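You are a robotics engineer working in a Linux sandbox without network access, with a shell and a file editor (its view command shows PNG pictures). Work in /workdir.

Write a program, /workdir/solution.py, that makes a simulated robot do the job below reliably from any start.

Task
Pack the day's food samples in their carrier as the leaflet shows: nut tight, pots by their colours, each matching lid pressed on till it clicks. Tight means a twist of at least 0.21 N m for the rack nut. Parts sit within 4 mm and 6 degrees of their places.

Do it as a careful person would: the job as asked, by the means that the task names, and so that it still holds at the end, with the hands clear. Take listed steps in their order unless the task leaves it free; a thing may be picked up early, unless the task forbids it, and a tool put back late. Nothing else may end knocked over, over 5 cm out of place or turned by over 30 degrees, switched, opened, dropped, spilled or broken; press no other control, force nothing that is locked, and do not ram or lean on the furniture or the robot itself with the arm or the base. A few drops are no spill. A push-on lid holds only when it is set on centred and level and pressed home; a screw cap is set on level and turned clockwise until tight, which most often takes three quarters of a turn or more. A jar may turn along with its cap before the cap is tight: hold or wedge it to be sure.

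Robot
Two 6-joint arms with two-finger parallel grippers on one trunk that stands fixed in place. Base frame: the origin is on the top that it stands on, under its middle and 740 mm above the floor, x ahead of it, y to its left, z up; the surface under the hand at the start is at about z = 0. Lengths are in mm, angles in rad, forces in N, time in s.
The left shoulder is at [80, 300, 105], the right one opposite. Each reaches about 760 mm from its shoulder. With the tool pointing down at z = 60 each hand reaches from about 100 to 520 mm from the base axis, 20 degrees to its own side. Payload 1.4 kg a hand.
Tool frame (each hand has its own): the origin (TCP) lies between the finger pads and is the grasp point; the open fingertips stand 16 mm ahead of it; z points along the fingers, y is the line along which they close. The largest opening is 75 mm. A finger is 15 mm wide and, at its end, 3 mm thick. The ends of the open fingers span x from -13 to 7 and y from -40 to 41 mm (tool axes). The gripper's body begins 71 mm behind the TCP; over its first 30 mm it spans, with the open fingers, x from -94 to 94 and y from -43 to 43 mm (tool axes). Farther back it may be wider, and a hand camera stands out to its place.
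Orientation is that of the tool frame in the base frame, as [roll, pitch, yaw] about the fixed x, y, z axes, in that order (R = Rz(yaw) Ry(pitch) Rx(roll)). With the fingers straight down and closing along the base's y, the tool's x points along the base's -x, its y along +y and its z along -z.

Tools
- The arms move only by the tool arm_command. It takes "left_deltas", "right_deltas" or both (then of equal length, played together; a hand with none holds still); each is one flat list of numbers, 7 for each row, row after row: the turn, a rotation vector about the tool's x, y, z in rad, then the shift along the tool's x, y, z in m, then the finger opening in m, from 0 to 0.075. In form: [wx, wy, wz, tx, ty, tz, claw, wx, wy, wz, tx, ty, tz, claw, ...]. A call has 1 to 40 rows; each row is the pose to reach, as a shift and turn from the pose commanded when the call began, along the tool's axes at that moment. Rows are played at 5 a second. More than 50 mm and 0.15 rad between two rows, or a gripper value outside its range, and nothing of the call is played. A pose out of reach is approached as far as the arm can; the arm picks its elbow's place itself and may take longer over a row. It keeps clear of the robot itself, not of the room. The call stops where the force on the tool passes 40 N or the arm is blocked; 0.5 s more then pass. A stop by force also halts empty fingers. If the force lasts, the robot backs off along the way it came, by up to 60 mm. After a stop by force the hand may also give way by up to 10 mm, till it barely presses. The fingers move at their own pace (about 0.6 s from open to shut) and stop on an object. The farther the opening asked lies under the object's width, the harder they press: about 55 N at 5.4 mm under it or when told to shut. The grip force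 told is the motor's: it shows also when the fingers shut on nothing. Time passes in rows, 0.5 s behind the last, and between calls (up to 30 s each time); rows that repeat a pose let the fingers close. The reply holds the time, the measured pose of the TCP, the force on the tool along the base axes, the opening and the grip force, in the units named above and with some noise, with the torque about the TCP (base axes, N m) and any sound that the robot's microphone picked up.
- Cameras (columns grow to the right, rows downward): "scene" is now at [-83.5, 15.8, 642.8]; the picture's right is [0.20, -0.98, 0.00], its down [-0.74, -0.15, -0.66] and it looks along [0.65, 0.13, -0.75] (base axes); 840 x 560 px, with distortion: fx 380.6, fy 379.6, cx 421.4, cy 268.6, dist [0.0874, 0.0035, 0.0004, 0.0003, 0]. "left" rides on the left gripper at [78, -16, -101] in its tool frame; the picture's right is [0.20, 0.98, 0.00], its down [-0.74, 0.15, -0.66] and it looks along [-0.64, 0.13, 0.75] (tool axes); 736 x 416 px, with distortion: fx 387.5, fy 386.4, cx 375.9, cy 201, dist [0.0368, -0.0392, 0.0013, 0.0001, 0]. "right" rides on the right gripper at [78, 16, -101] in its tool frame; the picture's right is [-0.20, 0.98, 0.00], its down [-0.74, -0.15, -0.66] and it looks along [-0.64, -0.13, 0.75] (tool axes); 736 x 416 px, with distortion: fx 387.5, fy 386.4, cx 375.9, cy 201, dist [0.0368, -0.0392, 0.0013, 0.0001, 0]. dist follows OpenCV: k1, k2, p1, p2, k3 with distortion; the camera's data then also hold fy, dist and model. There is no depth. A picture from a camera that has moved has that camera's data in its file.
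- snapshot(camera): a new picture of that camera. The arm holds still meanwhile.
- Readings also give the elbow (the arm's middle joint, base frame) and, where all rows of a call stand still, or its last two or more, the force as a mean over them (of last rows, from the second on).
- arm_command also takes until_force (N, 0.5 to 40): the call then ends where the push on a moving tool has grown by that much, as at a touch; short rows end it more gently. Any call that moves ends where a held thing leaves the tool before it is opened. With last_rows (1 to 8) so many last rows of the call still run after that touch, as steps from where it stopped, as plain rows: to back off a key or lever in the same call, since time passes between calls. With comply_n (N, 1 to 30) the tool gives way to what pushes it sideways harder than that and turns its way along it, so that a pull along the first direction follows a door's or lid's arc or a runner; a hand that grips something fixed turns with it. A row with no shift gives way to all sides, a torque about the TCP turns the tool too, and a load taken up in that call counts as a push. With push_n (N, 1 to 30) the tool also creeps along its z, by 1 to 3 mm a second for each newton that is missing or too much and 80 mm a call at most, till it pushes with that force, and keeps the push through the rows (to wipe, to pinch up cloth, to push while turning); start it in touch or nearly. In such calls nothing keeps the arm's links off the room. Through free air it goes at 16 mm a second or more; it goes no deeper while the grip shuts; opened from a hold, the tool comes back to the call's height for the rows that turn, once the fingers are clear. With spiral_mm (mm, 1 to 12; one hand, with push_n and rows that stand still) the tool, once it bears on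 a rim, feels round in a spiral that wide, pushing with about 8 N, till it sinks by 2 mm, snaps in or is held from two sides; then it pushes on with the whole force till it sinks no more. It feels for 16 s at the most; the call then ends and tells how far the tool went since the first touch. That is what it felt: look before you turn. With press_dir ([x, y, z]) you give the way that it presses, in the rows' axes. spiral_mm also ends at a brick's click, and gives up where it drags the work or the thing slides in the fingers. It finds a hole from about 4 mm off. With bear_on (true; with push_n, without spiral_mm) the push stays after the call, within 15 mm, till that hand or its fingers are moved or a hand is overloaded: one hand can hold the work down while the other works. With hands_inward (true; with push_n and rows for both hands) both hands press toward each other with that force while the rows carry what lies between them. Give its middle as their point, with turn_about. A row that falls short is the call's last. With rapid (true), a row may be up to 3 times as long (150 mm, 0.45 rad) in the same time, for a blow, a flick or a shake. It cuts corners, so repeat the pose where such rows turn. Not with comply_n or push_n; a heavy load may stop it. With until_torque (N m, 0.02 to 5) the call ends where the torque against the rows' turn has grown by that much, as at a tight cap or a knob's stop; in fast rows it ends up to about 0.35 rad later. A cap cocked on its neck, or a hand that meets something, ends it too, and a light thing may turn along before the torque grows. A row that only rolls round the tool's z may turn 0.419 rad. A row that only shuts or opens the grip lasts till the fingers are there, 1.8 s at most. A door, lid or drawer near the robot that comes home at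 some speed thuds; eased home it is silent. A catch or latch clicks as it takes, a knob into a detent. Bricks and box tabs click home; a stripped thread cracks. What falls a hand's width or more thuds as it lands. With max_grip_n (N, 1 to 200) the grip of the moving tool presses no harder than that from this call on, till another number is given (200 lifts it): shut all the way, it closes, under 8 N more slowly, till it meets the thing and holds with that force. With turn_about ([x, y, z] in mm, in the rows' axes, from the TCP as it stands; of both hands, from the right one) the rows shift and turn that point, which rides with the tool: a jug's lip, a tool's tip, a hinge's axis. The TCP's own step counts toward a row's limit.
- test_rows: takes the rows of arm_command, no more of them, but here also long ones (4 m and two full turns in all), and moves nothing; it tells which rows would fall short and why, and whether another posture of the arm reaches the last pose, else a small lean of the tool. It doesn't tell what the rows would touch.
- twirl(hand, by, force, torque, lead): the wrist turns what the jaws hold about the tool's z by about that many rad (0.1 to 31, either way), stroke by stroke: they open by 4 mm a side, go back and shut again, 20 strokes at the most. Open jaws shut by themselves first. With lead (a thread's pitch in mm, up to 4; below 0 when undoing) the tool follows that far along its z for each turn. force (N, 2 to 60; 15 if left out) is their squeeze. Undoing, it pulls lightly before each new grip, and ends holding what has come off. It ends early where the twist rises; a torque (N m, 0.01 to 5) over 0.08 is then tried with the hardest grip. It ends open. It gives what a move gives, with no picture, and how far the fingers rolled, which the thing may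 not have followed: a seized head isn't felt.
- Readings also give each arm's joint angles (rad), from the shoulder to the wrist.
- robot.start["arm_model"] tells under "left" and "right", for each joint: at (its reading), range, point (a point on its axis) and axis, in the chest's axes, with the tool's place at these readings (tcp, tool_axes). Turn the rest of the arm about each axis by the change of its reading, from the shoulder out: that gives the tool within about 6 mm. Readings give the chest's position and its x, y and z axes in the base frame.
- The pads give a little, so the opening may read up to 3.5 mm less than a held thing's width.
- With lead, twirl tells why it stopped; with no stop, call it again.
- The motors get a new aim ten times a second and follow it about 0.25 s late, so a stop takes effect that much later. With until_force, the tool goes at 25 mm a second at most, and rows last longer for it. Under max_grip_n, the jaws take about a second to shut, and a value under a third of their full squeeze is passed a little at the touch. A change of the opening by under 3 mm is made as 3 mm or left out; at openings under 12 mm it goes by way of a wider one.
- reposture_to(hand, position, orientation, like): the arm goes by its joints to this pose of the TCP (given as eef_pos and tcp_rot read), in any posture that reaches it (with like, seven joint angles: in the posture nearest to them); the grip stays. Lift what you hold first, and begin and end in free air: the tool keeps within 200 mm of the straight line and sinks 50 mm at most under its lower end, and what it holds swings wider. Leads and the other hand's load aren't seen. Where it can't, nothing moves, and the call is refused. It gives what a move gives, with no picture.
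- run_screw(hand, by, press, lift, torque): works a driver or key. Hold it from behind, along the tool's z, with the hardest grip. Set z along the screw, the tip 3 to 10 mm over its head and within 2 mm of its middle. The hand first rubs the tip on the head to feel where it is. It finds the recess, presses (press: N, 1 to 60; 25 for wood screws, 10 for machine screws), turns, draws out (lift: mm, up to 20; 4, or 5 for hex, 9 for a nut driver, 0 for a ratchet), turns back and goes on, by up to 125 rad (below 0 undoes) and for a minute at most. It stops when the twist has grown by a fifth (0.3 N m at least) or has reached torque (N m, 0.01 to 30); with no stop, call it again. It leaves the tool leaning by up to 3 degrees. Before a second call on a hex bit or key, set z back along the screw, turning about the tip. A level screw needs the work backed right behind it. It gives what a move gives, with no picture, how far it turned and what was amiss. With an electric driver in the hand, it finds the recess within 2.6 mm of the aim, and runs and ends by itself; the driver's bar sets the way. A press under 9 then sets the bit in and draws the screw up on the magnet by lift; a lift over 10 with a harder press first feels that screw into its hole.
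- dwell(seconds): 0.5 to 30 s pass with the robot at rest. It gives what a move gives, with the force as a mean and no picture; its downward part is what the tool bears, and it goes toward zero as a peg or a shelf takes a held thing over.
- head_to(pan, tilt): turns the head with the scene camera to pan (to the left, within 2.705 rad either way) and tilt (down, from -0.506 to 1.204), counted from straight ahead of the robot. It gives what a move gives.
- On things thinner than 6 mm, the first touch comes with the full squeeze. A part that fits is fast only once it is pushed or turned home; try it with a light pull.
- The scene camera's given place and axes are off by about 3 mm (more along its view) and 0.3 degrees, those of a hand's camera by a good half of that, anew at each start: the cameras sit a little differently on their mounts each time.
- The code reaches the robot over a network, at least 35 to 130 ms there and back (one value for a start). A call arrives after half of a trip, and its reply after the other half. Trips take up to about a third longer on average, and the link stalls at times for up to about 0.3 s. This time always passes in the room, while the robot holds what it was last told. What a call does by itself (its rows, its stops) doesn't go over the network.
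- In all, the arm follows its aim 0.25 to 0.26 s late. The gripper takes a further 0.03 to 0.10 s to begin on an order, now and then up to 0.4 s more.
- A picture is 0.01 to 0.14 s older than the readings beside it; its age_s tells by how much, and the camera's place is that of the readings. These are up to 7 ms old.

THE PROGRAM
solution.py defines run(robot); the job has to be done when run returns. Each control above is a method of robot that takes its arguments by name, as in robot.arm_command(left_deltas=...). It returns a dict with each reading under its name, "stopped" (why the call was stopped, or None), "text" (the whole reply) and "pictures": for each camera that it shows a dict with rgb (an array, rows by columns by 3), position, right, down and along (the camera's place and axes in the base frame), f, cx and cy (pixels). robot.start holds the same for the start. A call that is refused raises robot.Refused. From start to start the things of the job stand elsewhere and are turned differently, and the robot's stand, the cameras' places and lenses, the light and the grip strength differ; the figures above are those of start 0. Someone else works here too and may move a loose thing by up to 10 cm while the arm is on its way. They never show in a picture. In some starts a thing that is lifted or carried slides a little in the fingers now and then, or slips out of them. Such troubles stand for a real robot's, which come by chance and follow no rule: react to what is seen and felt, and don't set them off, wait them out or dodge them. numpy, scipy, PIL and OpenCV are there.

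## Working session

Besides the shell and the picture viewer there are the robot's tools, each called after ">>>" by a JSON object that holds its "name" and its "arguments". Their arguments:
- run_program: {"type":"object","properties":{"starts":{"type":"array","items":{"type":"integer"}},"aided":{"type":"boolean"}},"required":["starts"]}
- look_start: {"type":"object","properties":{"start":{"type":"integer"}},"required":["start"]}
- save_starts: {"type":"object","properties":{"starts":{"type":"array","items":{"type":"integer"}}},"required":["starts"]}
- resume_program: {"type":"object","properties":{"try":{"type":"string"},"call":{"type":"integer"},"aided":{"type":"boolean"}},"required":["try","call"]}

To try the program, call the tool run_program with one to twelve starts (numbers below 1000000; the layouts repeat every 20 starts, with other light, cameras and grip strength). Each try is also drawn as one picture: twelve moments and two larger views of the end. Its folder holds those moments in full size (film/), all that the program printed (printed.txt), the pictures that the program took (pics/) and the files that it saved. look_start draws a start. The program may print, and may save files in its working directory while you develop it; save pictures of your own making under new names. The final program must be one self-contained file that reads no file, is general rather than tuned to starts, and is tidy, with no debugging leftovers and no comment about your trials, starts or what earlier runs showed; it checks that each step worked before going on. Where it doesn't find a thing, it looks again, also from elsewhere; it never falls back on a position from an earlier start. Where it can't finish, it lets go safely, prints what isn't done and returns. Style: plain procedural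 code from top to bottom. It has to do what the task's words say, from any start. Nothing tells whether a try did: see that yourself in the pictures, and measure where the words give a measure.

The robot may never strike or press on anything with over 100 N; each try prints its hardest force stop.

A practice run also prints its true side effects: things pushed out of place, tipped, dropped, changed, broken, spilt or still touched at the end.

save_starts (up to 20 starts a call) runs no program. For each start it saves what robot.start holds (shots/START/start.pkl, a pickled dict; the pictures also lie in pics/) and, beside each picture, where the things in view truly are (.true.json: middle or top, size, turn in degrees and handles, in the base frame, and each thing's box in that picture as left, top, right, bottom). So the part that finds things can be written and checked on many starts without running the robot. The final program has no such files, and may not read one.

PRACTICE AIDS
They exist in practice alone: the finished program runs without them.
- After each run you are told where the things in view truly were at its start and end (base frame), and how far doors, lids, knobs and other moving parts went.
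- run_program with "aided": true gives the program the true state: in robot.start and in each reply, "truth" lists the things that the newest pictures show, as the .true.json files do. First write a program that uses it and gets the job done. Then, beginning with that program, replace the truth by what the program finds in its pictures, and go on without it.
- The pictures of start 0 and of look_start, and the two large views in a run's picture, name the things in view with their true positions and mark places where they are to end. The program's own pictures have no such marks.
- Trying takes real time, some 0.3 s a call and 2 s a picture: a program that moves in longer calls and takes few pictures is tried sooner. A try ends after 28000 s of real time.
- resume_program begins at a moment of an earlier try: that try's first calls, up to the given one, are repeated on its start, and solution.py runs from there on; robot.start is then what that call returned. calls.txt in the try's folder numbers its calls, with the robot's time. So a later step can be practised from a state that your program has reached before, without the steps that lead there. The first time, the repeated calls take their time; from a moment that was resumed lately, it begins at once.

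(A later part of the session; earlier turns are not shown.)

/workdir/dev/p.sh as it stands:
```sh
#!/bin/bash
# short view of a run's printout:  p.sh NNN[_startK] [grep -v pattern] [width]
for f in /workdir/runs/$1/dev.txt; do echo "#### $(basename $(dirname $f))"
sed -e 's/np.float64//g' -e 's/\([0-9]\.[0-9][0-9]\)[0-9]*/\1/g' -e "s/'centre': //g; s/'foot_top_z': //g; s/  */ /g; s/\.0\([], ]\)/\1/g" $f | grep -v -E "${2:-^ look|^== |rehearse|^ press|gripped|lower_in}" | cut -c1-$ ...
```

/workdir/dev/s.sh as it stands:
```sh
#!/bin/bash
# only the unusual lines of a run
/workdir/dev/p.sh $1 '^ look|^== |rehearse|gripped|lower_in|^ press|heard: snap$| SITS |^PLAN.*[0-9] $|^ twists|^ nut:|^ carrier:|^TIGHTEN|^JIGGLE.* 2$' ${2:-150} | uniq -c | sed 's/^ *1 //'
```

>>> {"name": "run_program", "arguments": {"starts": [33,39,0,9,10,12], "aided": true}}

```text
start 33: the program ran to its end; ended at 1121 s after 438 calls; force stops 0; side effects: none; picture: runs/027_start33/film.png
truly, at the start (base frame, mm): sample carrier middle [263.0, -19.0, 53.0], turned 98.0 degrees; cold pack middle [153.0, 220.0, 15.0], turned -90.0 degrees; cold pack middle [225.0, 220.0, 15.0], turned -90.0 degrees; pot rack middle [335.0, 220.0, 33.0], turned -90.0 degrees; lentil sample pot middle [290.0, -350.0, 37.0], turned -90.0 degrees; omelette sample pot middle [160.0, -270.0, 37.0], turned -90.0 degrees; salad sample pot middle [290.0, -270.0, 37.0], turned -90.0 degrees; rack nut middle [160.0, -205.0, 11.0], turned -90.0 degrees; red pot lid middle [225.0, -230.0, 10.0], turned -90.0 degrees; blue pot lid middle [370.0, -198.0, 10.0], turned 1.0 degrees; green pot lid middle [360.0, -350.0, 10.0], turned -90.0 degrees; yellow pot lid middle [225.0, -315.0,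 10.0], turned -90.0 degrees; sample pot tray middle [265.0, -280.0, 5.0], turned -90.0 degrees; teal t-shirt middle [357.0, 459.0, 48.0], its own corners (two of the hem, then the upper outer ends) [[366.0, 365.0, 8.0], [339.0, 469.0, 6.0], [486.0, 378.0, 16.0], [298.0, 390.0, 5.0]], the middle of its top edge [390.0, 569.0, 9.0], 12% lying open; cold pack tray middle [265.0, 220.0, 6.0], turned -90.0 degrees; laundry basket middle [380.0, 467.0, 43.0], turned -90.0 degrees
truly, at the end (base frame, mm): sample carrier middle [263.0, -19.0, 53.0], turned 98.0 degrees; cold pack middle [224.0, -25.0, 21.0], turned -82.0 degrees; cold pack middle [303.0, -15.0, 21.0], turned -82.0 degrees; pot rack middle [263.0, -20.0, 71.0], turned -82.0 degrees; lentil sample pot middle [230.0, -72.0, 65.0], turned -32.0 degrees; omelette sample pot middle [216.0, 19.0, 65.0], turned 71.0 degrees; salad sample pot middle [309.0, -61.0, 65.0], turned -94.0 degrees; custard sample pot middle [295.0, 30.0, 65.0], turned 93.0 degrees; rack nut middle [263.0, -19.0, 98.0], turned -179.0 degrees; red pot lid middle [230.0, -72.0, 97.0], turned -94.0 degrees; blue pot lid middle [216.0, 19.0, 97.0], turned -103.0 degrees; green pot lid middle [309.0, -61.0, 97.0], turned -86.0 degrees; yellow pot lid middle [295.0, 30.0, 97.0], turned 8.0 degrees; red napkin middle [223.0, -545.0, 25.0], its own corners [[170.0, -453.0, 6.0], [170.0, -598.0, 7.0], [250.0, -637.0, 49.0], [284.0, -457.0, 6.0]], 35% lying open; cane basket middle [195.0, -528.0, 20.0], turned -90.0 degrees; teal t-shirt middle [357.0, 459.0, 48.0], its own corners (two of the hem, then the upper outer ends) [[366.0, 365.0, 8.0], [339.0, 469.0, 6.0], [486.0, 378.0, 16.0], [298.0, 390.0, 5.0]], the middle of its top edge [390.0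, 569.0, 9.0], 12% lying open

start 39: the program ran to its end; ended at 967 s after 244 calls; force stops 0; side effects: none; picture: runs/027_start39/film.png
truly, at the start (base frame, mm): sample carrier middle [255.0, -27.0, 53.0], turned -160.0 degrees; cold pack middle [153.0, 244.0, 15.0], turned -90.0 degrees; cold pack middle [225.0, 220.0, 15.0], turned -90.0 degrees; pot rack middle [335.0, 220.0, 33.0], turned -90.0 degrees; lentil sample pot middle [290.0, -350.0, 37.0], turned -90.0 degrees; omelette sample pot middle [160.0, -270.0, 37.0], turned -90.0 degrees; salad sample pot middle [290.0, -270.0, 37.0], turned -90.0 degrees; rack nut middle [160.0, -205.0, 11.0], turned -90.0 degrees; red pot lid middle [225.0, -230.0, 10.0], turned -90.0 degrees; blue pot lid middle [360.0, -220.0, 10.0], turned -90.0 degrees; green pot lid middle [360.0, -350.0, 10.0], turned -90.0 degrees; yellow pot lid middle [225.0, -315.0, 10.0], turned -90.0 degrees; sample pot tray middle [265.0, -280.0, 5.0], turned -90.0 degrees; teal t-shirt middle [357.0, 459.0, 48.0], its own corners (two of the hem, then the upper outer ends) [[366.0, 365.0, 8.0], [339.0, 469.0, 6.0], [486.0, 378.0, 16.0], [298.0, 390.0, 5.0]], the middle of its top edge [390.0, 569.0, 9.0], 12% lying open; cold pack tray middle [265.0, 220.0, 6.0], turned -90.0 degrees; laundry basket middle [380.0, 467.0, 43.0], turned -90.0 degrees
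truly, at the end (base frame, mm): sample carrier middle [255.0, -27.0, 53.0], turned -160.0 degrees; cold pack middle [153.0, 244.0, 15.0], turned -90.0 degrees; cold pack middle [268.0, -65.0, 21.0], turned -160.0 degrees; pot rack middle [335.0, 220.0, 33.0], turned -90.0 degrees; lentil sample pot middle [290.0, -350.0, 37.0], turned -90.0 degrees; omelette sample pot middle [160.0, -270.0, 37.0], turned -90.0 degrees; salad sample pot middle [290.0, -270.0, 37.0], turned -90.0 degrees; custard sample pot middle [160.0, -350.0, 37.0], turned -90.0 degrees; rack nut middle [160.0, -205.0, 11.0], turned -90.0 degrees; red pot lid middle [225.0, -230.0, 10.0], turned -90.0 degrees; blue pot lid middle [360.0, -220.0, 10.0], turned -90.0 degrees; green pot lid middle [360.0, -350.0, 10.0], turned -90.0 degrees; yellow pot lid middle [225.0, -315.0, 10.0], turned -90.0 degrees; red napkin middle [223.0, -545.0, 25.0], its own corners [[170.0, -453.0, 6.0], [170.0, -598.0, 7.0], [250.0, -637.0, 49.0], [284.0, -457.0, 6.0]], 35% lying open; cane basket middle [195.0, -528.0, 20.0], turned -90.0 degrees; teal t-shirt middle [357.0, 459.0, 48.0], its own corners (two of the hem, then the upper outer ends) [[366.0, 365.0, 8.0], [339.0, 469.0, 6.0], [486.0, 378.0, 16.0], [298.0, 390.0, 5.0]], the middle of its top edge [390.0, 569.0, 9.0], 12% lying open

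start 0: the program ran to its end; ended at 1132 s after 427 calls; force stops 0; side effects: none; picture: runs/027_start0/film.png
truly, at the start (base frame, mm): sample carrier middle [282.0, 60.0, 53.0], turned -82.0 degrees; cold pack middle [253.0, 309.0, 15.0], turned -92.0 degrees; cold pack middle [325.0, 306.0, 15.0], turned -92.0 degrees; pot rack middle [441.0, 311.0, 33.0], turned 85.0 degrees; lentil sample pot middle [381.0, -260.0, 37.0], turned -92.0 degrees; omelette sample pot middle [254.0, -176.0, 37.0], turned -92.0 degrees; salad sample pot middle [384.0, -180.0, 37.0], turned -92.0 degrees; custard sample pot middle [251.0, -256.0, 37.0], turned -92.0 degrees; rack nut middle [237.0, -108.0, 11.0], turned -100.0 degrees; red pot lid middle [320.0, -138.0, 10.0], turned -92.0 degrees; blue pot lid middle [455.0, -133.0, 10.0], turned -92.0 degrees; green pot lid middle [451.0, -263.0, 10.0], turned -92.0 degrees; yellow pot lid middle [317.0, -223.0, 10.0], turned -92.0 degrees; cold pack tray middle [365.0, 305.0, 6.0], turned -92.0 degrees; sample pot tray middle [358.0, -189.0, 5.0], turned -92.0 degrees; red napkin middle [323.0, -445.0, 25.0], its own corners [[270.0, -353.0, 6.0], [270.0, -498.0, 7.0], [350.0, -537.0, 49.0], [384.0, -357.0, 6.0]], 35% lying open
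truly, at the end (base frame, mm): sample carrier middle [282.0, 60.0, 53.0], turned -82.0 degrees; cold pack middle [242.0, 55.0, 21.0], turned -82.0 degrees; cold pack middle [321.0, 66.0, 21.0], turned 98.0 degrees; pot rack middle [282.0, 61.0, 71.0], turned 98.0 degrees; lentil sample pot middle [315.0, 111.0, 65.0], turned -38.0 degrees; omelette sample pot middle [328.0, 20.0, 65.0], turned -111.0 degrees; salad sample pot middle [236.0, 102.0, 65.0], turned -17.0 degrees; custard sample pot middle [248.0, 9.0, 65.0], turned -48.0 degrees; rack nut middle [282.0, 60.0, 98.0], turned -14.0 degrees; red pot lid middle [315.0, 111.0, 97.0], turned -71.0 degrees; blue pot lid middle [328.0, 20.0, 97.0], turned -55.0 degrees; green pot lid middle [236.0, 102.0, 97.0], turned 38.0 degrees; yellow pot lid middle [248.0, 9.0, 97.0], turned -37.0 degrees; red napkin middle [323.0, -445.0, 25.0], its own corners [[270.0, -353.0, 6.0], [270.0, -498.0, 7.0], [350.0, -537.0, 49.0], [384.0, -357.0, 6.0]], 35% lying open; cane basket middle [295.0, -428.0, 20.0], turned -90.0 degrees; teal t-shirt middle [457.0, 559.0, 48.0], its own corners (two of the hem, then the upper outer ends) [[466.0, 465.0, 8.0], [439.0, 569.0, 6.0], [586.0, 478.0, 16.0], [398.0, 490.0, 5.0]], the middle of its top edge [490.0, 669.0, 9.0], 12% lying open

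start 9: the program ran to its end; ended at 1124 s after 425 calls; force stops 0; side effects: none; picture: runs/027_start9/film.png
truly, at the start (base frame, mm): sample carrier middle [276.0, 4.0, 53.0], turned -86.0 degrees; cold pack middle [195.0, 254.0, 15.0], turned -93.0 degrees; cold pack middle [267.0, 251.0, 15.0], turned -93.0 degrees; pot rack middle [377.0, 245.0, 33.0], turned -93.0 degrees; lentil sample pot middle [340.0, -300.0, 37.0], turned -90.0 degrees; omelette sample pot middle [210.0, -220.0, 37.0], turned -90.0 degrees; salad sample pot middle [340.0, -220.0, 37.0], turned -90.0 degrees; custard sample pot middle [210.0, -300.0, 37.0], turned -90.0 degrees; rack nut middle [207.0, -137.0, 11.0], turned -32.0 degrees; red pot lid middle [275.0, -180.0, 10.0], turned -90.0 degrees; blue pot lid middle [424.0, -193.0, 10.0], turned 22.0 degrees; green pot lid middle [410.0, -300.0, 10.0], turned -90.0 degrees; yellow pot lid middle [275.0, -265.0, 10.0], turned -90.0 degrees; cold pack tray middle [307.0, 249.0, 6.0], turned -93.0 degrees; sample pot tray middle [315.0, -230.0, 5.0], turned -90.0 degrees; teal t-shirt middle [407.0, 509.0, 48.0], its own corners (two of the hem, then the upper outer ends) [[416.0, 415.0, 8.0], [389.0, 519.0, 6.0], [536.0, 428.0, 16.0], [348.0, 440.0, 5.0]], the middle of its top edge [440.0, 619.0, 9.0], 12% lying open
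truly, at the end (base frame, mm): sample carrier middle [276.0, 4.0, 53.0], turned -86.0 degrees; cold pack middle [237.0, 0.0, 21.0], turned -86.0 degrees; cold pack middle [315.0, 5.0, 21.0], turned -86.0 degrees; pot rack middle [277.0, 3.0, 71.0], turned -86.0 degrees; lentil sample pot middle [312.0, 51.0, 65.0], turned -35.0 degrees; omelette sample pot middle [319.0, -39.0, 65.0], turned 28.0 degrees; salad sample pot middle [233.0, 45.0, 65.0], turned -29.0 degrees; custard sample pot middle [241.0, -45.0, 65.0], turned -25.0 degrees; rack nut middle [276.0, 4.0, 98.0], turned -57.0 degrees; red pot lid middle [312.0, 51.0, 97.0], turned -57.0 degrees; blue pot lid middle [319.0, -39.0, 97.0], turned 93.0 degrees; green pot lid middle [233.0, 45.0, 97.0], turned -35.0 degrees; yellow pot lid middle [241.0, -45.0, 97.0], turned -33.0 degrees; red napkin middle [273.0, -495.0, 25.0], its own corners [[220.0, -403.0, 6.0], [220.0, -548.0, 7.0], [300.0, -587.0, 49.0], [334.0, -407.0, 6.0]], 35% lying open; cane basket middle [245.0, -478.0, 20.0], turned -90.0 degrees; teal t-shirt middle [407.0, 509.0, 48.0], its own corners (two of the hem, then the upper outer ends) [[416.0, 415.0, 8.0], [389.0, 519.0, 6.0], [536.0, 428.0, 16.0], [348.0, 440.0, 5.0]], the middle of its top edge [440.0, 619.0, 9.0], 12% lying open

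start 10: the program ran to its end; ended at 1236 s after 468 calls; force stops 0; side effects: none; picture: runs/027_start10/film.png
truly, at the start (base frame, mm): sample carrier middle [245.0, 7.0, 53.0], turned -87.0 degrees; cold pack middle [203.0, 270.0, 15.0], turned -90.0 degrees; cold pack middle [275.0, 270.0, 15.0], turned -90.0 degrees; pot rack middle [385.0, 270.0, 33.0], turned -90.0 degrees; lentil sample pot middle [340.0, -300.0, 37.0], turned -90.0 degrees; omelette sample pot middle [210.0, -220.0, 37.0], turned -90.0 degrees; salad sample pot middle [340.0, -220.0, 37.0], turned -90.0 degrees; custard sample pot middle [210.0, -300.0, 37.0], turned -90.0 degrees; rack nut middle [193.0, -154.0, 11.0], turned 8.0 degrees; red pot lid middle [275.0, -180.0, 10.0], turned -90.0 degrees; blue pot lid middle [418.0, -197.0, 10.0], turned 17.0 degrees; green pot lid middle [410.0, -300.0, 10.0], turned -90.0 degrees; yellow pot lid middle [275.0, -265.0, 10.0], turned -90.0 degrees; cold pack tray middle [315.0, 270.0, 6.0], turned -90.0 degrees; sample pot tray middle [315.0, -230.0, 5.0], turned -90.0 degrees; teal t-shirt middle [407.0, 509.0, 48.0], its own corners (two of the hem, then the upper outer ends) [[416.0, 415.0, 8.0], [389.0, 519.0, 6.0], [536.0, 428.0, 16.0], [348.0, 440.0, 5.0]], the middle of its top edge [440.0, 619.0, 9.0], 12% lying open
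truly, at the end (base frame, mm): sample carrier middle [245.0, 7.0, 53.0], turned -87.0 degrees; cold pack middle [285.0, 8.0, 21.0], turned -87.0 degrees; cold pack middle [206.0, 4.0, 21.0], turned -87.0 degrees; pot rack middle [245.0, 7.0, 71.0], turned -87.0 degrees; lentil sample pot middle [282.0, 55.0, 65.0], turned -33.0 degrees; omelette sample pot middle [288.0, -36.0, 65.0], turned -151.0 degrees; salad sample pot middle [203.0, 50.0, 65.0], turned 57.0 degrees; custard sample pot middle [208.0, -42.0, 65.0], turned -14.0 degrees; rack nut middle [245.0, 7.0, 98.0], turned 27.0 degrees; red pot lid middle [282.0, 55.0, 97.0], turned -71.0 degrees; blue pot lid middle [288.0, -36.0, 97.0], turned 69.0 degrees; green pot lid middle [203.0, 50.0, 97.0], turned -11.0 degrees; yellow pot lid middle [208.0, -42.0, 97.0], turned -52.0 degrees; red napkin middle [273.0, -495.0, 25.0], its own corners [[220.0, -403.0, 6.0], [220.0, -548.0, 7.0], [300.0, -587.0, 49.0], [334.0, -407.0, 6.0]], 35% lying open; cane basket middle [245.0, -478.0, 20.0], turned -90.0 degrees; teal t-shirt middle [407.0, 509.0, 48.0], its own corners (two of the hem, then the upper outer ends) [[416.0, 415.0, 8.0], [389.0, 519.0, 6.0], [536.0, 428.0, 16.0], [348.0, 440.0, 5.0]], the middle of its top edge [440.0, 619.0, 9.0], 12% lying open

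start 12: the program ran to its end; ended at 1216 s after 446 calls; force stops 0; side effects: none; picture: runs/027_start12/film.png
truly, at the start (base frame, mm): sample carrier middle [327.0, 125.0, 53.0], turned -90.0 degrees; cold pack middle [244.0, 369.0, 15.0], turned -91.0 degrees; cold pack middle [316.0, 368.0, 15.0], turned -91.0 degrees; pot rack middle [426.0, 366.0, 33.0], turned -91.0 degrees; lentil sample pot middle [390.0, -200.0, 37.0], turned -90.0 degrees; omelette sample pot middle [260.0, -120.0, 37.0], turned -90.0 degrees; salad sample pot middle [390.0, -120.0, 37.0], turned -90.0 degrees; custard sample pot middle [260.0, -200.0, 37.0], turned -90.0 degrees; rack nut middle [260.0, -55.0, 11.0], turned -90.0 degrees; red pot lid middle [325.0, -80.0, 10.0], turned -90.0 degrees; blue pot lid middle [406.0, -49.0, 10.0], turned 150.0 degrees; green pot lid middle [481.0, -151.0, 10.0], turned -61.0 degrees; yellow pot lid middle [325.0, -165.0, 10.0], turned -90.0 degrees; cold pack tray middle [356.0, 367.0, 6.0], turned -91.0 degrees; red napkin middle [323.0, -395.0, 25.0], its own corners [[270.0, -303.0, 6.0], [270.0, -448.0, 7.0], [350.0, -487.0, 49.0], [384.0, -307.0, 6.0]], 35% lying open; cane basket middle [295.0, -378.0, 20.0], turned -90.0 degrees
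truly, at the end (base frame, mm): sample carrier middle [327.0, 125.0, 53.0], turned -90.0 degrees; cold pack middle [288.0, 125.0, 21.0], turned 90.0 degrees; cold pack middle [366.0, 125.0, 21.0], turned 90.0 degrees; pot rack middle [327.0, 124.0, 71.0], turned -90.0 degrees; lentil sample pot middle [368.0, 171.0, 65.0], turned -38.0 degrees; omelette sample pot middle [367.0, 78.0, 65.0], turned -54.0 degrees; salad sample pot middle [287.0, 170.0, 65.0], turned -73.0 degrees; custard sample pot middle [288.0, 79.0, 65.0], turned -46.0 degrees; rack nut middle [327.0, 125.0, 98.0], turned 158.0 degrees; red pot lid middle [368.0, 171.0, 97.0], turned -57.0 degrees; blue pot lid middle [367.0, 78.0, 97.0], turned -113.0 degrees; green pot lid middle [287.0, 170.0, 97.0], turned -107.0 degrees; yellow pot lid middle [288.0, 79.0, 97.0], turned -48.0 degrees; red napkin middle [323.0, -395.0, 25.0], its own corners [[270.0, -303.0, 6.0], [270.0, -448.0, 7.0], [350.0, -487.0, 49.0], [384.0, -307.0, 6.0]], 35% lying open; cane basket middle [295.0, -378.0, 20.0], turned -90.0 degrees; cold pack tray middle [356.0, 367.0, 6.0], turned -91.0 degrees
```

```bash
cd /workdir; dev/s.sh '027*' 200 | cut -c1-220 | head -70; dev/p.sh 027_start39 '^ look|^== |rehearse' | head -30; cat > dev/j.sh <<'E'
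#!/bin/bash
for d in /workdir/runs/$1; do echo "$(basename $d): $(grep -E 'PLAN|JIGGLE|STUCK|lower_in l' $d/dev.txt | awk '/^PLAN/{printf " |%s%s",substr($2,1,1),substr($3,1,1)} /^JIGGLE/{printf "j"} /^STUCK/{printf "S"} /lower_in/{if($3>2.5) printf "(%d)",$3}' | cut -c1-200)"; done
E
chmod +x dev/j.sh; dev/j.sh '02[67]*'
```

```text
#### 027_start0
JIGGLE rack 4
The carrier is packed.
END calls 427 t 1131.7 cpu 126
#### 027_start10
FIND blue pot
 blue pot: true [210, -220] z[4, 70] yaw -90 tilt 0 est [ 211.4 -220.6 4.3] yaw 144.6
JIGGLE green pot 4
STUCK green pot
 green pot: true [202, 51] z[48, 122] yaw -16 tilt 9 est [203.2 54.2 50.4] yaw -130.9
the green pot has swung in the fingers
 placed [278.4 119.6 -27.3] tilt 0.9 NOT SEATED green pot: true [340, -221] z[4, 70] yaw -91 tilt 0
The carrier is packed.
END calls 468 t 1235.5 cpu 135
#### 027_start12
PLAN green lid right open 64 lean 25 shift -5 z19 pick r447 h -20 put r345 h -10 cost 5.8 tip 0 top 42 RELAY
 placed [ 0.7 -1.6 0.1] tilt 0.5 NOT SEATED green lid: true [325, -80] z[4, 16] yaw -32 tilt 0
The carrier is packed.
END calls 446 t 1215.5 cpu 148
#### 027_start33
The carrier is packed.
END calls 438 t 1120.7 cpu 146
#### 027_start39
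JIGGLE cold pack 2 4
STUCK cold pack 2
 cold pack 2: true [270, -65] z[10, 66] yaw 20 tilt 13 est [272.8 -64.6 17. ] yaw -160.5
the cold pack 2 has swung in the fingers
 placed [ -55.5 -281.6 -5.7] tilt 0.2 NOT SEATED cold pack 2: true [224, 219] z[4, 26] yaw -90 tilt 0
 [120 arm_command t=355] None | left hand out of reach, approached as far as the arm can: row 16 (row 16: the arm would meet the robot's body; short by 5 mm and 0 rad)
the arm fell short
 [128 arm_command t=385] None | left hand out of reach, approached as far as the arm can: row 15 (row 15: the arm would meet the robot's body; short by 4 mm and 0 rad)
the arm fell short
 [136 arm_command t=414] None | left hand out of reach, approached as far as the arm can: row 15 (row 15: the arm would meet the robot's body; short by 4 mm and 0 rad)
the arm fell short
 [144 arm_command t=446] None | left hand out of reach, approached as far as the arm can: row 14 (row 14: the arm would meet the robot's body; short by 3 mm and 0 rad)
the arm fell short
 [152 arm_command t=481] None | left hand out of reach, approached as far as the arm can: row 14 (row 14: the arm would meet the robot's body; short by 4 mm and 0 rad)
the arm fell short
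 [160 arm_command t=523] None | left hand out of reach, approached as far as the arm can: row 14 (row 14: the arm would meet the robot's body; short by 5 mm and 0 rad)
the arm fell short
 [168 arm_command t=564] None | left hand out of reach, approached as far as the arm can: row 16 (row 16: the arm would meet the robot's body; short by 5 mm and 0 rad)
the arm fell short
 [176 arm_command t=608] None | left hand out of reach, approached as far as the arm can: row 16 (row 16: the arm would meet the robot's body; short by 5 mm and 0 rad)
the arm fell short
 [184 arm_command t=651] None | left hand out of reach, approached as far as the arm can: row 15 (row 15: the arm would meet the robot's body; short by 4 mm and 0 rad)
the arm fell short
 [192 arm_command t=695] None | left hand out of reach, approached as far as the arm can: row 13 (row 13: the arm would meet the robot's body; short by 6 mm and 0 rad)
the arm fell short
 [200 arm_command t=739] None | left hand out of reach, approached as far as the arm can: row 14 (row 14: the arm would meet the robot's body; short by 3 mm and 0 rad)
the arm fell short
 [208 arm_command t=782] None | left hand out of reach, approached as far as the arm can: row 15 (row 15: the arm would meet the robot's body; short by 5 mm and 0 rad)
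the arm fell short
 [216 arm_command t=824] None | left hand out of reach, approached as far as the arm can: row 15 (row 15: the arm would meet the robot's body; short by 6 mm and 0 rad)
the arm fell short
 [224 arm_command t=867] None | left hand out of reach, approached as far as the arm can: row 15 (row 15: the arm would meet the robot's body; short by 4 mm and 0 rad)
the arm fell short
 [232 arm_command t=909] None | left hand out of reach, approached as far as the arm can: row 15 (row 15: the arm would meet the robot's body; short by 6 mm and 0 rad)
the arm fell short
 [240 arm_command t=952] None | left hand out of reach, approached as far as the arm can: row 16 (row 16: the arm would meet the robot's body; short by 7 mm and 0 rad)
the arm fell short
Not done: the cold packs, the rack, the nut, the pots, the lids
END calls 244 t 967 cpu 524
#### 027_start9
NOTICED ['yellow lid']
NOTICED ['nut']
the nut has moved
The carrier is packed.
END calls 425 t 1123.9 cpu 131
#### 027_start39
PLAN cold pack 2 left open 68 lean 10 shift 34 z26 pick r203 h -56 put r429 h 75 cost 3.5 tip 6 top 147 
 gripped 49.5
 lower_in slanted: off [ 9.6 0.2 36.9] F [-1.5, 3.2, -0.2]
 lower_in left 30.1 off [-7.8 -2.7 30.1]
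JIGGLE cold pack 2 2
 lower_in left 9 off [-2.3 -0.1 9. ]
JIGGLE cold pack 2 2
 lower_in left 7.7 off [ 0.4 -0.9 7.7]
JIGGLE cold pack 2 4
 lower_in left 7.5 off [ 1. -0.4 7.5]
STUCK cold pack 2
 cold pack 2: true [270, -65] z[10, 66] yaw 20 tilt 13 est [272.8 -64.6 17. ] yaw -160.5
the cold pack 2 has swung in the fingers
 lower_in left 0.7 off [-1.4 0.4 0.7]
 placed [ -55.5 -281.6 -5.7] tilt 0.2 NOT SEATED cold pack 2: true [224, 219] z[4, 26] yaw -90 tilt 0
PLAN cold pack 2 left open 68 lean 0 shift 24 z25 pick r196 h -59 put r415 h -97 cost 2.7 tip 6 top 145 
 gripped 49.5
 lower_in slanted: off [-2.2 0.6 26.7] F [-0.7, -0.1, -0.9]
 lower_in left 0 off [-1. 0.2 0. ]
 placed [ 1.5 -0.3 -0.6] tilt 0.2 SITS cold pack 2: true [268, -65] z[10, 32] yaw -160 tilt 0
PLAN cold pack 1 left open 68 lean -10 shift 20 z26 pick r120 h -52 put r346 h 74 cost 10.6 tip 26 top 168 
 [120 arm_command t=355] None | left hand out of reach, approached as far as the arm can: row 16 (row 16: the arm would meet the robot's body; short by 5 mm and 0 rad)
the arm fell short
PLAN cold pack 1 left open 68 lean 0 shift 18 z25 pick r119 h -53 put r346 h 75 cost 12.9 tip 18 top 172 
 [128 arm_command t=385] None | left hand out of reach, approached as far as the arm can: row 15 (row 15: the arm would meet the robot's body; short by 4 mm and 0 rad)
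the arm fell short
PLAN cold pack 1 left open 68 lean -10 shift 20 z26 pick r120 h -52 put r346 h 74 cost 15.2 tip 26 top 168 
 [136 arm_command t=414] None | left hand out of reach, approached as far as the arm can: row 15 (row 15: the arm would meet the robot's body; short by 4 mm and 0 rad)
the arm fell short
026_start33:  |cp |cp |cp |cp |cp |cp |cp |cp |cp |cp |cp |cp |cp |cp |cp |cp |cp |cp
026_start39:  |cp |cp |cp |cp |cp |cp |cp |cp |cp |cp
026_start4:  |cp |cp |rl |nl |yp |bp |gp |rp |yl |bl |gl |rl
026_start6:  |cp(10)j |cp |cp(11)j(10)j |rl |nr(5)j |gp |yp |rp |bp |gl |yl |rl(4)j |bl(3)j
027_start0:  |cp |cp |rl(35)j(36)j |nl(6)j |rp |gp |bp |yp |rl |gl |bl |yl
027_start10:  |cp |cp |rl(35)j |nr(5)j |rp |gp(19)j(19)j(18)S |gp |bp |yp |rl |gl(4)j |bl |yl
027_start12:  |cp |cp |rl(35)j |nl |rp |gp |bp |yp |rl |bl |yl(5)j |gl |gl
027_start33:  |cp |cp |rl |nr(5)j |yp |bp |gp |rp |yl |gl |bl |rl
027_start39:  |cp(30)j(9)j(7)j(7)S |cp |cp |cp |cp |cp |cp |cp |cp |cp |cp |cp |cp |cp |cp |cp |cp |cp
027_start9:  |cp(38)j |cp |rl(54)j(41)j |nl |nr |rp |gp |bp |yp |rl |gl |bl |yl
```

```bash
cd /workdir; dev/p.sh 027_start10 '^zzz' 230 | sed -n '/PLAN green pot/,/STUCK/p' | head -30; dev/p.sh 027_start39 '^zzz' 200 | sed -n '/PLAN cold/,/JIGGLE/p' | head -16;  dev/p.sh 027_start9 '^zzz' 200 | sed -n '/PLAN cold/,/placed/p' | head -22; grep -h slanted runs/027*/dev.txt
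```

```text
PLAN green pot right open 62 lean 5 shift -0 z52 pick r291 h 3 put r377 h 26 cost 0.4 tip 0 top 135 
 look 258 right: blid 0.94/0.8 1,0.1 | glid 0.98/1 0.2,0 | gpot 0.76/0.8 0,0 | ptray 0.91/0.4 0.2,0.1
 look 260 right: blid 0.97/0.6 0.3,0.1 | glid 0.98/1 0.1,0 | gpot 0.69/0.9 0.1,0 | ptray 1.00/0.4 0.2,0.0
 rehearse at 38: track [ 2.2 -0.4 6. ] miss [ 2.2 -0.2 6. ] rot [ 0.3 -1. -0. ] trim [-1. -4. 3. -0. 1. -3.]
 look 262 right: blid 0.92/0.4 1.1,0.1 | glid 0.82/0.7 0.3,0.1 | gpot 0.65/1 0.2,0.1 | ptray 0.97/0.4 0.2,0.0
 rehearse at 0: track [-0.7 0.3 -0. ] miss [-0.5 -0.7 0. ] rot [ 0.1 -0.3 0.2] trim [-2. 4. -7. 8. 3. 3.]
 gripped 44.2
== checkpoint 263 gripped t=755 cpu 82
 look 266 right: rpot 0.78/0.9 0.8,0.4 | gpot 0.71/0.8 1.1,0.4 | nut 0.80/0.5 0.5,0.0
 look 268 right: rpot 0.80/0.8 0.5,0.2 | gpot 0.71/0.8 0.1,0 | nut 0.83/0.6 0.1,0.0
 rehearse at 35: track [ 0. 1. -0.5] miss [ 0. 1.3 -0.7] rot [-0.5 0.2 0.1] trim [-1. -6. 6. -3. 3. 2.]
 look 270 right: rpot 0.82/0.8 0.3,0.1 | gpot 0.69/0.8 0,0 | nut 0.72/0.7 0.1,0.0
 rehearse at 28: track [-0.3 -0.8 -0.7] miss [-0.1 -0.8 -0.5] rot [ 0.2 -0.1 -0.2] trim [ 1. -1. -5. 6. 3. 1.]
 lower_in left 19.5 off [-1.2 2.6 19.5]
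JIGGLE green pot 2
== checkpoint 273 jiggle t=782 cpu 84
 lower_in left 19.6 off [ 1.1 1. 19.6]
JIGGLE green pot 4
== checkpoint 275 jiggle t=788 cpu 84
 lower_in left 18.4 off [ 0.1 3. 18.4]
STUCK green pot
PLAN green pot right open 62 lean 0 shift -0 z52 pick r291 h 3 put r377 h 101 cost 0.6 tip 0 top 129 
 look 298 right: blid 0.96/0.9 1.4,0.2 | glid 0.98/0.9 0.6,0 | gpot 0.72/1 0.9,0.4 | ptray 1.00/0.4 0.3,0.0
 look 300 right: blid 0.96/0.7 0.6,0 | glid 0.98/0.8 0.2,0 | gpot 0.73/1 0.1,0.1 | ptray 1.00/0.4 0.1,0.0
 rehearse at 38: track [1.2 0.8 1. ] miss [1.3 0.4 1.2] rot [ 0.2 -0.3 0.1] trim [-4. -3. -3. 1. 1. -1.]
 look 302 right: blid 1.00/0.5 0.6,0.1 | glid 1.00/0.6 0.1,0 | gpot 0.65/1 0.2,0.2 | ptray 1.00/0.4 0.1,0.0
 rehearse at 0: track [-0.4 -1.4 1.9] miss [ 0. -1.6 1.8] rot [ 0.2 -0.3 -0.1] trim [ 0. 6. -6. 3. 2. 3.]
 gripped 44.2
== checkpoint 303 gripped t=852 cpu 93
 look 306 right: gpot 0.59/0.9 0.8,0.3
PLAN cold pack 2 left open 68 lean 10 shift 34 z26 pick r203 h -56 put r429 h 75 cost 3.5 tip 6 top 147 
 look 45 left: carrier 0.86/0.3 1.8,0.1 | rack 0.97/0.5 0.7,0.1 | cp1 1.00/0.3 1.4,0.8 | cp2 1.00/0.6 0.5,0.1
 look 47 left: rack 0.94/0.4 1.5,0.3 | cp1 0.88/0.3 0.2,0.5 | cp2 0.98/0.6 0.1,0.0
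 rehearse at 22: track [ 0.3 -0.2 0.3] miss [0.1 1. 0.1] rot [ 0. -0.1 0.4] trim [-1. -5. -2. 1. 2. 3.]
 look 49 left: rack 0.92/0.3 0.6,0.1 | cp1 0.83/0.4 0.4,0.2 | cp2 0.95/0.6 0.1,0.0
 rehearse at 0: track [ 0.2 -0.2 -0.4] miss [-0.3 -0.1 -0.4] rot [0. 0.3 0.2] trim [ -2. -10. 0. -0. -0. 4.]
 gripped 49.5
== checkpoint 50 gripped t=167 cpu 48
 look 53 left: carrier 0.99/0.3 1.2,0.2 | rack 0.94/0.7 0.4,0.1 | cp2 0.87/0.6 0.2,0.1
 look 55 left: carrier 0.97/0.3 1.1,0.1 | rack 0.95/0.7 0.1,0 | cp2 0.87/0.6 0,0.1
 rehearse at 52: track [-1.9 1.4 0. ] miss [-1. 1.5 0.3] rot [ 0.2 -0.3 -0.1] trim [-3. -5. -6. 1. 7. 1.]
 look 57 left: carrier 0.94/0.3 0.3,0 | rack 0.97/0.7 0.1,0 | cp2 0.87/0.6 0,0.0
 rehearse at 45: track [ 0.2 0.6 -0.1] miss [0.2 0.6 0.2] rot [ 0. -0.2 0.3] trim [-3. -5. -7. 2. 9. 6.]
 lower_in slanted: off [ 9.6 0.2 36.9] F [-1.5, 3.2, -0.2]
 lower_in left 30.1 off [-7.8 -2.7 30.1]
JIGGLE cold pack 2 2
PLAN cold pack 1 left open 68 lean 0 shift 24 z25 pick r220 h -73 put r411 h -35 cost 2.7 tip 6 top 144 
 look 48 left: rack 0.98/0.6 0.3,0.1 | cp1 1.00/0.6 0.5,0.1 | cp2 0.93/0.5 0.9,0.7
 look 50 left: rack 0.97/0.4 0.7,0.1 | cp1 1.00/0.6 0.1,0 | cp2 0.98/0.4 0.3,0.3
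 rehearse at 22: track [-0.2 0.6 0.5] miss [-0.5 0.7 0.3] rot [-0. -0.2 0.4] trim [-2. -1. -5. 2. 1. 3.]
 look 52 left: rack 0.94/0.3 0.8,0.1 | cp1 0.94/0.7 0.1,0 | cp2 0.92/0.4 0.2,0.2
 rehearse at 0: track [-0.2 -0.7 -0.2] miss [-0.5 -0.2 -0.3] rot [-0.2 0.2 0.1] trim [-3. -2. -4. 1. -4. 4.]
 gripped 49.5
== checkpoint 53 gripped t=160 cpu 43
 look 55 left: carrier 0.99/0.3 2.2,0.2 | cp1 0.98/0.6 0.3,0.3 | nut 0.96/0.4 0.2,0.0
 look 57 left: carrier 0.97/0.3 0.9,0.1 | cp1 1.00/0.6 0,0 | nut 1.00/0.3 0.1,0.0
 rehearse at 52: track [ 0.5 -1.1 -1.7] miss [ 1. -0.6 -1.8] rot [-0.4 0.2 -0.1] trim [ -3. -1. -9. 12. -10. 2.]
 look 59 left: carrier 0.90/0.4 0.4,0 | cp1 0.98/0.6 0,0.0
 rehearse at 45: track [-0.5 0.2 -3.8] miss [-0.3 0.1 -4. ] rot [ 0.4 0.2 -0.1] trim [ -2. -7. -15. 17. -7. 2.]
 look 61 left: carrier 0.99/0.3 0.3,0.1 | cp1 0.96/0.5 1.7,2.5 | nut 1.00/0.3 0.1,0.0
 rehearse at 45: track [-0.5 -0.5 -0.1] miss [-0.6 -0.2 -0.7] rot [-2.2 0.2 0.2] trim [ -1. -12. -7. 9. -8. 5.]
 lower_in slanted: off [-4.2 -2.6 38.7] F [1.1, -1.3, 2.3]
 lower_in left 38.8 off [ 1.7 -1.9 38.8]
JIGGLE cold pack 1 2
== checkpoint 63 jiggle t=184 cpu 45
 lower_in left 1.5 off [-0.3 -0.9 1.5]
 look 74 left: carrier 0.90/0.4 1.2,0.2 | cp1 1.00/0.6 2.6,0.4 | rlid 1.00/0.3 0.1,0.0
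 placed [ 1.8 -0.7 -0.5] tilt 0.5 SITS cold pack 1: true [315, 5] z[10, 32] yaw -86 tilt 0
  lower_in slanted: off [ 0.9  0.2 26.1] F [-0.9, 1.1, -2.0]
  lower_in slanted: off [-0.4 -1.  28. ] F [-0.6, 1.2, -2.9]
  lower_in slanted: off [-1.8  0.9 26. ] F [-2.4, 5.1, -2.7]
  lower_in slanted: off [-0.5  0.2 27.1] F [-1.2, 2.9, -2.7]
  lower_in slanted: off [-0.2 -1.  26.8] F [1.1, 0.2, -1.9]
  lower_in slanted: off [-0.2 -1.6 26.1] F [0.2, 0.9, -2.4]
  lower_in slanted: off [-1.4 -0.1 26.9] F [0.7, 0.1, -1.5]
  lower_in slanted: off [-1.3 -1.6 26. ] F [-1.1, 3.7, -2.6]
  lower_in slanted: off [ 9.6  0.2 36.9] F [-1.5, 3.2, -0.2]
  lower_in slanted: off [-2.2  0.6 26.7] F [-0.7, -0.1, -0.9]
  lower_in slanted: off [-4.2 -2.6 38.7] F [1.1, -1.3, 2.3]
  lower_in slanted: off [-2.1 -0.6 27.7] F [-1.2, 1.6, -2.5]
```

```bash
cd /workdir && ls && ls src dev runs | head -150 && wc -l src/*.py
```

```text
core.py
dev
pics
runs
shots
solution.py
src
start0
v
dev:
base.py
build.sh
c1.py
cal.pkl
cal.py
cal2.py
common.py
ed.py
f1.py
f2.py
j.sh
k1.py
k2.py
k3.py
kin.py
layouts.py
m1.py
m2.py
m3.py
mk.sh
mont.py
n.txt
p.sh
s.sh
t1.py
t10.py
t11.py
t12.py
t2.py
t3.py
t4.py
t5.py
t6.py
t7.py
t8.py
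t9.py
v.py
vis0.py
wrap.py
x0.py
x1.py
x10.py
x11.py
x12.py
x2.py
x3.py
x4.py
x5.py
x6.py
x7.py
x8.py
x9.py
zoom.py

runs:
002_start3
003_start0
004_start0
005_start0
006_start0
007_start0
008_start0
009_start0
010_start0
011_start0
012_start0
013_start0
013_start1
013_start15
014_start0
015_start0
016_start0
017_start0
018_start0
019_start0
020_start19
021_start19
021_start2
022_start11
022_start13
022_start19
022_start5
023_start13
024_start1
024_start3
024_start33
024_start39
024_start4
024_start6
024_start7
024_start8
025_start0
026_start33
026_start39
026_start4
026_start6
027_start0
027_start10
027_start12
027_start33
027_start39
027_start9

src:
a_head.py
b_shapes.py
c_filter.py
d_vision.py
e_move.py
f_plan.py
g_find.py
h_job.py
   85 src/a_head.py
  220 src/b_shapes.py
  210 src/c_filter.py
  325 src/d_vision.py
  175 src/e_move.py
  215 src/f_plan.py
  147 src/g_find.py
  364 src/h_job.py
 1741 total
```

```bash
cd /workdir && cat src/a_head.py src/e_move.py
```

```text
"""Pack the day's food samples in their carrier.

The leaflet's order is followed: two cold packs, the rack, its nut, four pots, four lids.

The arms' readings are some millimetres and degrees off, so a Kalman filter holds the pose of every
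thing and camera together with the errors of both arms.  Each picture corrects it, by matching the
known outlines of the things to the edges in the picture.  Every grasp and every setting down is
aimed from a fresh picture and checked in another.

Lengths are in mm, angles in rad.  Poses are 4x4 matrices; a thing's frame is at the middle of its foot.
"""
import itertools
from types import SimpleNamespace as Record

import cv2
import numpy as np
from scipy.linalg import block_diag
from scipy.spatial import ConvexHull
from scipy.spatial.transform import Rotation

DEG = np.pi / 180
UP = np.array([0.0, 0.0, 1.0])
inv = np.linalg.inv
norm = np.linalg.norm

# All that is known of the robot and the room; set_up() fills it.
world = Record()


class Setback(Exception):
    """A step didn't work; the text tells how."""


# ------------------------------------------------------------------------------------------ poses

def pose(shift=(0, 0, 0), turn=(0, 0, 0)):
    """The pose, or poses, with this shift and rotation vector."""
    shift, turn = np.broadcast_arrays(np.asarray(shift, float), np.asarray(turn, float))
    T = np.zeros(shift.shape[:-1] + (4, 4))
    T[..., :3, :3] = Rotation.from_rotvec(np.array(turn).reshape(-1, 3)).as_matrix().reshape(turn.shape + (3,))
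    T[..., :3, 3] = shift
    T[..., 3, 3] = 1
    return T


def pose_of(position, rotation):
    return pose(position, Rotation.from_matrix(rotation).as_rotvec())


def nudge(twist):
    return pose(twist[..., :3], twist[..., 3:])


def twist_of(T):
    return np.concatenate([T[..., :3, 3], Rotation.from_matrix(T[..., :3, :3]).as_rotvec()], -1)


def apply(T, points):
    """Points moved by one pose or by each of several."""
    return np.asarray(points, float) @ np.swapaxes(T[..., :3, :3], -1, -2) + T[..., None, :3, 3]


def adjoint(T):
    """Carries a twist given in the frame T over to the frame that T is given in."""
    R = T[:3, :3]
    return np.block([[R, np.cross(T[:3, 3], R.T).T], [np.zeros((3, 3)), R]])


def unit(v):
    v = np.asarray(v, float)
    return v / np.maximum(norm(v, axis=-1, keepdims=True), 1e-9)


def yaw_of(T):
    return np.arctan2(T[1, 0], T[0, 0])


def tilt_of(T):
    return np.arccos(np.clip(T[2, 2], -1, 1))


def wrap(angle, period=2 * np.pi):
    return (angle + period / 2) % period - period / 2


# ----------------------------------------------------------------------------------------- moving

# Where a descent begins, beside its line: so the joints that it doesn't use always come from one side.
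SIDESTEP = np.array([.015, -.03, 0, 0, .03, .03])
RUN_UP = 24.0


def tool_pose(point, heading, lean):
    """The tool at a point with its camera behind it as seen along heading, and its tips leaning that way."""
    heading, lean = np.asarray(heading, float)[..., None], np.asarray(lean, float)[..., None]
    return pose(point, heading * UP) @ pose(turn=(np.pi - lean) * (0, 1, 0))


def heading_of(T):
    return np.arctan2(-T[..., 0, 1], T[..., 1, 1])


def ready_pose(arm, direction):
    """The tool held high and clear of the arm, in a direction from its foot."""
    return tool_pose(arm.foot[:3, 3] + 270 * spoke(direction) + 190 * UP, direction, .25)


def spoke(angle):
    return np.stack([np.cos(angle), np.sin(angle), np.zeros_like(angle)], -1)


def bearing(arm, point):
    """The direction and the distance of a point from the arm's foot."""
    x, y = point[:2] - arm.foot[:2, 3]
    return np.arctan2(y, x), np.hypot(x, y)


def raised(T, height):
    return pose(np.multiply.outer(height, UP)) @ T


def readings_for(arm, T):
    """The joint readings at which the tool truly is at T, or at each of several poses."""
    true = joints_for(arm, inv(where(arm.parent)) @ T)
    last = np.nan_to_num(true.reshape(-1, 6)[-1])
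    return true - error_terms(arm, last, arm.play) @ arm.errors


def slack(arm, q):
    """The least distance of the joints from their limits; negative where they can't take these angles."""
    return np.nan_to_num(np.minimum(q - arm.limits[:, 0], arm.limits[:, 1] - q).min(-1), nan=-1)


def within_reach(arm, poses):
    """Tool poses tipped outward as little as the joints need, and by how much; inf where no tipping helps."""
    tips = np.arange(0, 41, 2) * DEG
    axes = unit(np.cross(poses[:, :3, 3] - arm.foot[:3, 3], UP))
    tipped = pose(poses[:, None, :3, 3], axes[:, None] * tips[:, None])
    tipped[..., :3, :3] = tipped[..., :3, :3] @ poses[:, None, :3, :3]
    fits = slack(arm, readings_for(arm, tipped)) > .05
    first = fits.argmax(1)
    return tipped[np.arange(len(poses)), first], np.where(fits.any(1), tips[first], np.inf)


def joint_path(arm, poses):
    poses, tips = within_reach(arm, poses)
    if np.isinf(tips).any():
        raise Setback('out of reach')
    return readings_for(arm, poses)


def order(control, **arguments):
    """Call one of the robot's moving controls and take in its readings."""
    try:
        reply = control(**arguments)
    except world.robot.Refused as refusal:
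        raise Setback(f'the robot refused: {refusal}') from None
    for arm in world.arms:
        note_joints(arm, joints_for(arm, inv(arm.foot) @ read_pose(reply, arm.name)))
        arm.width = reply[arm.name + '_width']
    world.snaps += 'snap' in str(reply.get('heard'))
    return reply


def in_steps(arm, q, waypoints, mm, rad):
    """Joint angles from q through the waypoints, so close that the tool moves at most mm and rad between two."""
    rows = []
    for goal in waypoints:
        tools = chain(arm, np.linspace(q, goal, 4))[6]
        steps = twist_of(inv(tools[:-1]) @ tools[1:])
        count = 3 * max(norm(steps[:, :3], axis=1).max() / mm, norm(steps[:, 3:], axis=1).max() / rad)
        rows += list(np.linspace(q, goal, int(count) + 2)[1:])
        q = goal
    return rows


def rows_for(arm, commands):
    """Joint commands as the robot takes them: rows of the tool's turn and shift from its commanded pose."""
    rows = twist_of(inv(chain(arm, arm.command)[6]) @ chain(arm, commands)[6])
    rows = np.c_[rows[:, 3:], rows[:, :3] / 1e3, np.full(len(rows), arm.opening / 1e3)]
    return {arm.name + '_deltas': rows.ravel().tolist()}


def play(arm, commands, **options):
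    """Play joint commands as rows of the tool's pose.  After a stop, the commanded pose is known only roughly."""
    commands = in_steps(arm, arm.command, np.clip(commands, *(arm.limits + (.005, -.005)).T), 47, .14)
    while True:
        some, commands = commands[:40], commands[40:]
        reply = order(world.robot.arm_command, **rows_for(arm, some), **options)
        arm.command = some[-1]
        if reply['stopped'] or 'out of reach' in reply['text']:
            arm.command, arm.tracked = arm.q.copy(), False
            raise Setback(reply['stopped'] or 'the arm fell short')
        if not commands:
            return reply


def take_command(arm, q):
    """Set the commanded pose outright, in free air, so that it is known again."""
    T = arm.foot @ chain(arm, q)[6]
    order(world.robot.reposture_to, hand=arm.name, position=T[:3, 3].tolist(),
          orientation=Rotation.from_matrix(T[:3, :3]).as_euler('xyz').tolist())
    arm.command, arm.tracked = q.copy(), True


def drive(arm, waypoints):
    """Go through joint waypoints, a row each at least, leading each joint by as much as friction makes it trail."""
    commands, way, anchor = [], np.zeros(6), arm.q
    for row in in_steps(arm, arm.q, waypoints, 35, .11):
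        moves = np.abs(row - anchor) > 2.5e-3
        way, anchor = np.where(moves, np.sign(row - anchor), way), np.where(moves, row, anchor)
        commands.append(row + arm.trim + way * LAGS)
    arm.play = np.where(way == 0, arm.play, way)
    return play(arm, commands + [commands[-1]] * 2 + [waypoints[-1] + arm.trim])


def shift_up(arm, height):
    """Go straight up, or down."""
    drive(arm, joint_path(arm, raised(where(arm), np.linspace(0, height, int(abs(height) / 10) + 2)[1:])))


def come_down(arm, T, clear, last):
    """Lower the tool steadily to the height last over T, from a run-up over the height where all is still clear.

    Small steps make the joints stick and jump, but such a descent comes out the same each time.
    """
    now, top = where(arm), clear + RUN_UP
    rise = raised(now, np.arange(10, T[2, 3] + top - now[2, 3], 10))
    heights = np.r_[top, np.linspace(top, last, int((top - last) / 4) + 2)]
    path = joint_path(arm, np.concatenate([rise, raised(T, heights)]))
    path[len(rise):] += np.clip((heights - top) / (.8 * RUN_UP) + 1, 0, 1)[:, None] * SIDESTEP
    drive(arm, path)
    return path[-1]


def rehearse(arm, aim, clear, last, tolerance, check):
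    """Come down in free air and look, till the tool gets to where aim() wants it; learn from each miss."""
    for gain in (1, .8, .6, .5, .5):
        goal = come_down(arm, aim(), clear, last)
        arm.trim = np.clip(arm.trim + gain * np.clip(goal - arm.q, -.02, .02), -.04, .04)
        check()
        miss = where(arm)[:3, 3] - raised(aim(), last)[:3, 3]
        if norm(miss * (1, 1, .4)) < tolerance:
            return
    if norm(miss * (1, 1, .4)) > tolerance + 2.5:
        raise Setback('the hand keeps missing its aim')


def press(arm, q, point, force):
    """From the joint angles q, press a point of the tool straight down, by bending each joint as far as that takes."""
    twists = joint_twists(where(arm.parent) @ chain(arm, q))
    bends = -force * 1e-3 * (twists[2] + np.cross(twists[3:].T, point)[:, 2]) / STIFFNESS
    return play(arm, [(arm.command + q + arm.trim + bends) / 2] + [q + arm.trim + bends] * 3)


def set_fingers(arm, opening, squeeze=200):
    arm.opening = opening
    play(arm, [arm.command] * 4, max_grip_n=squeeze)
```

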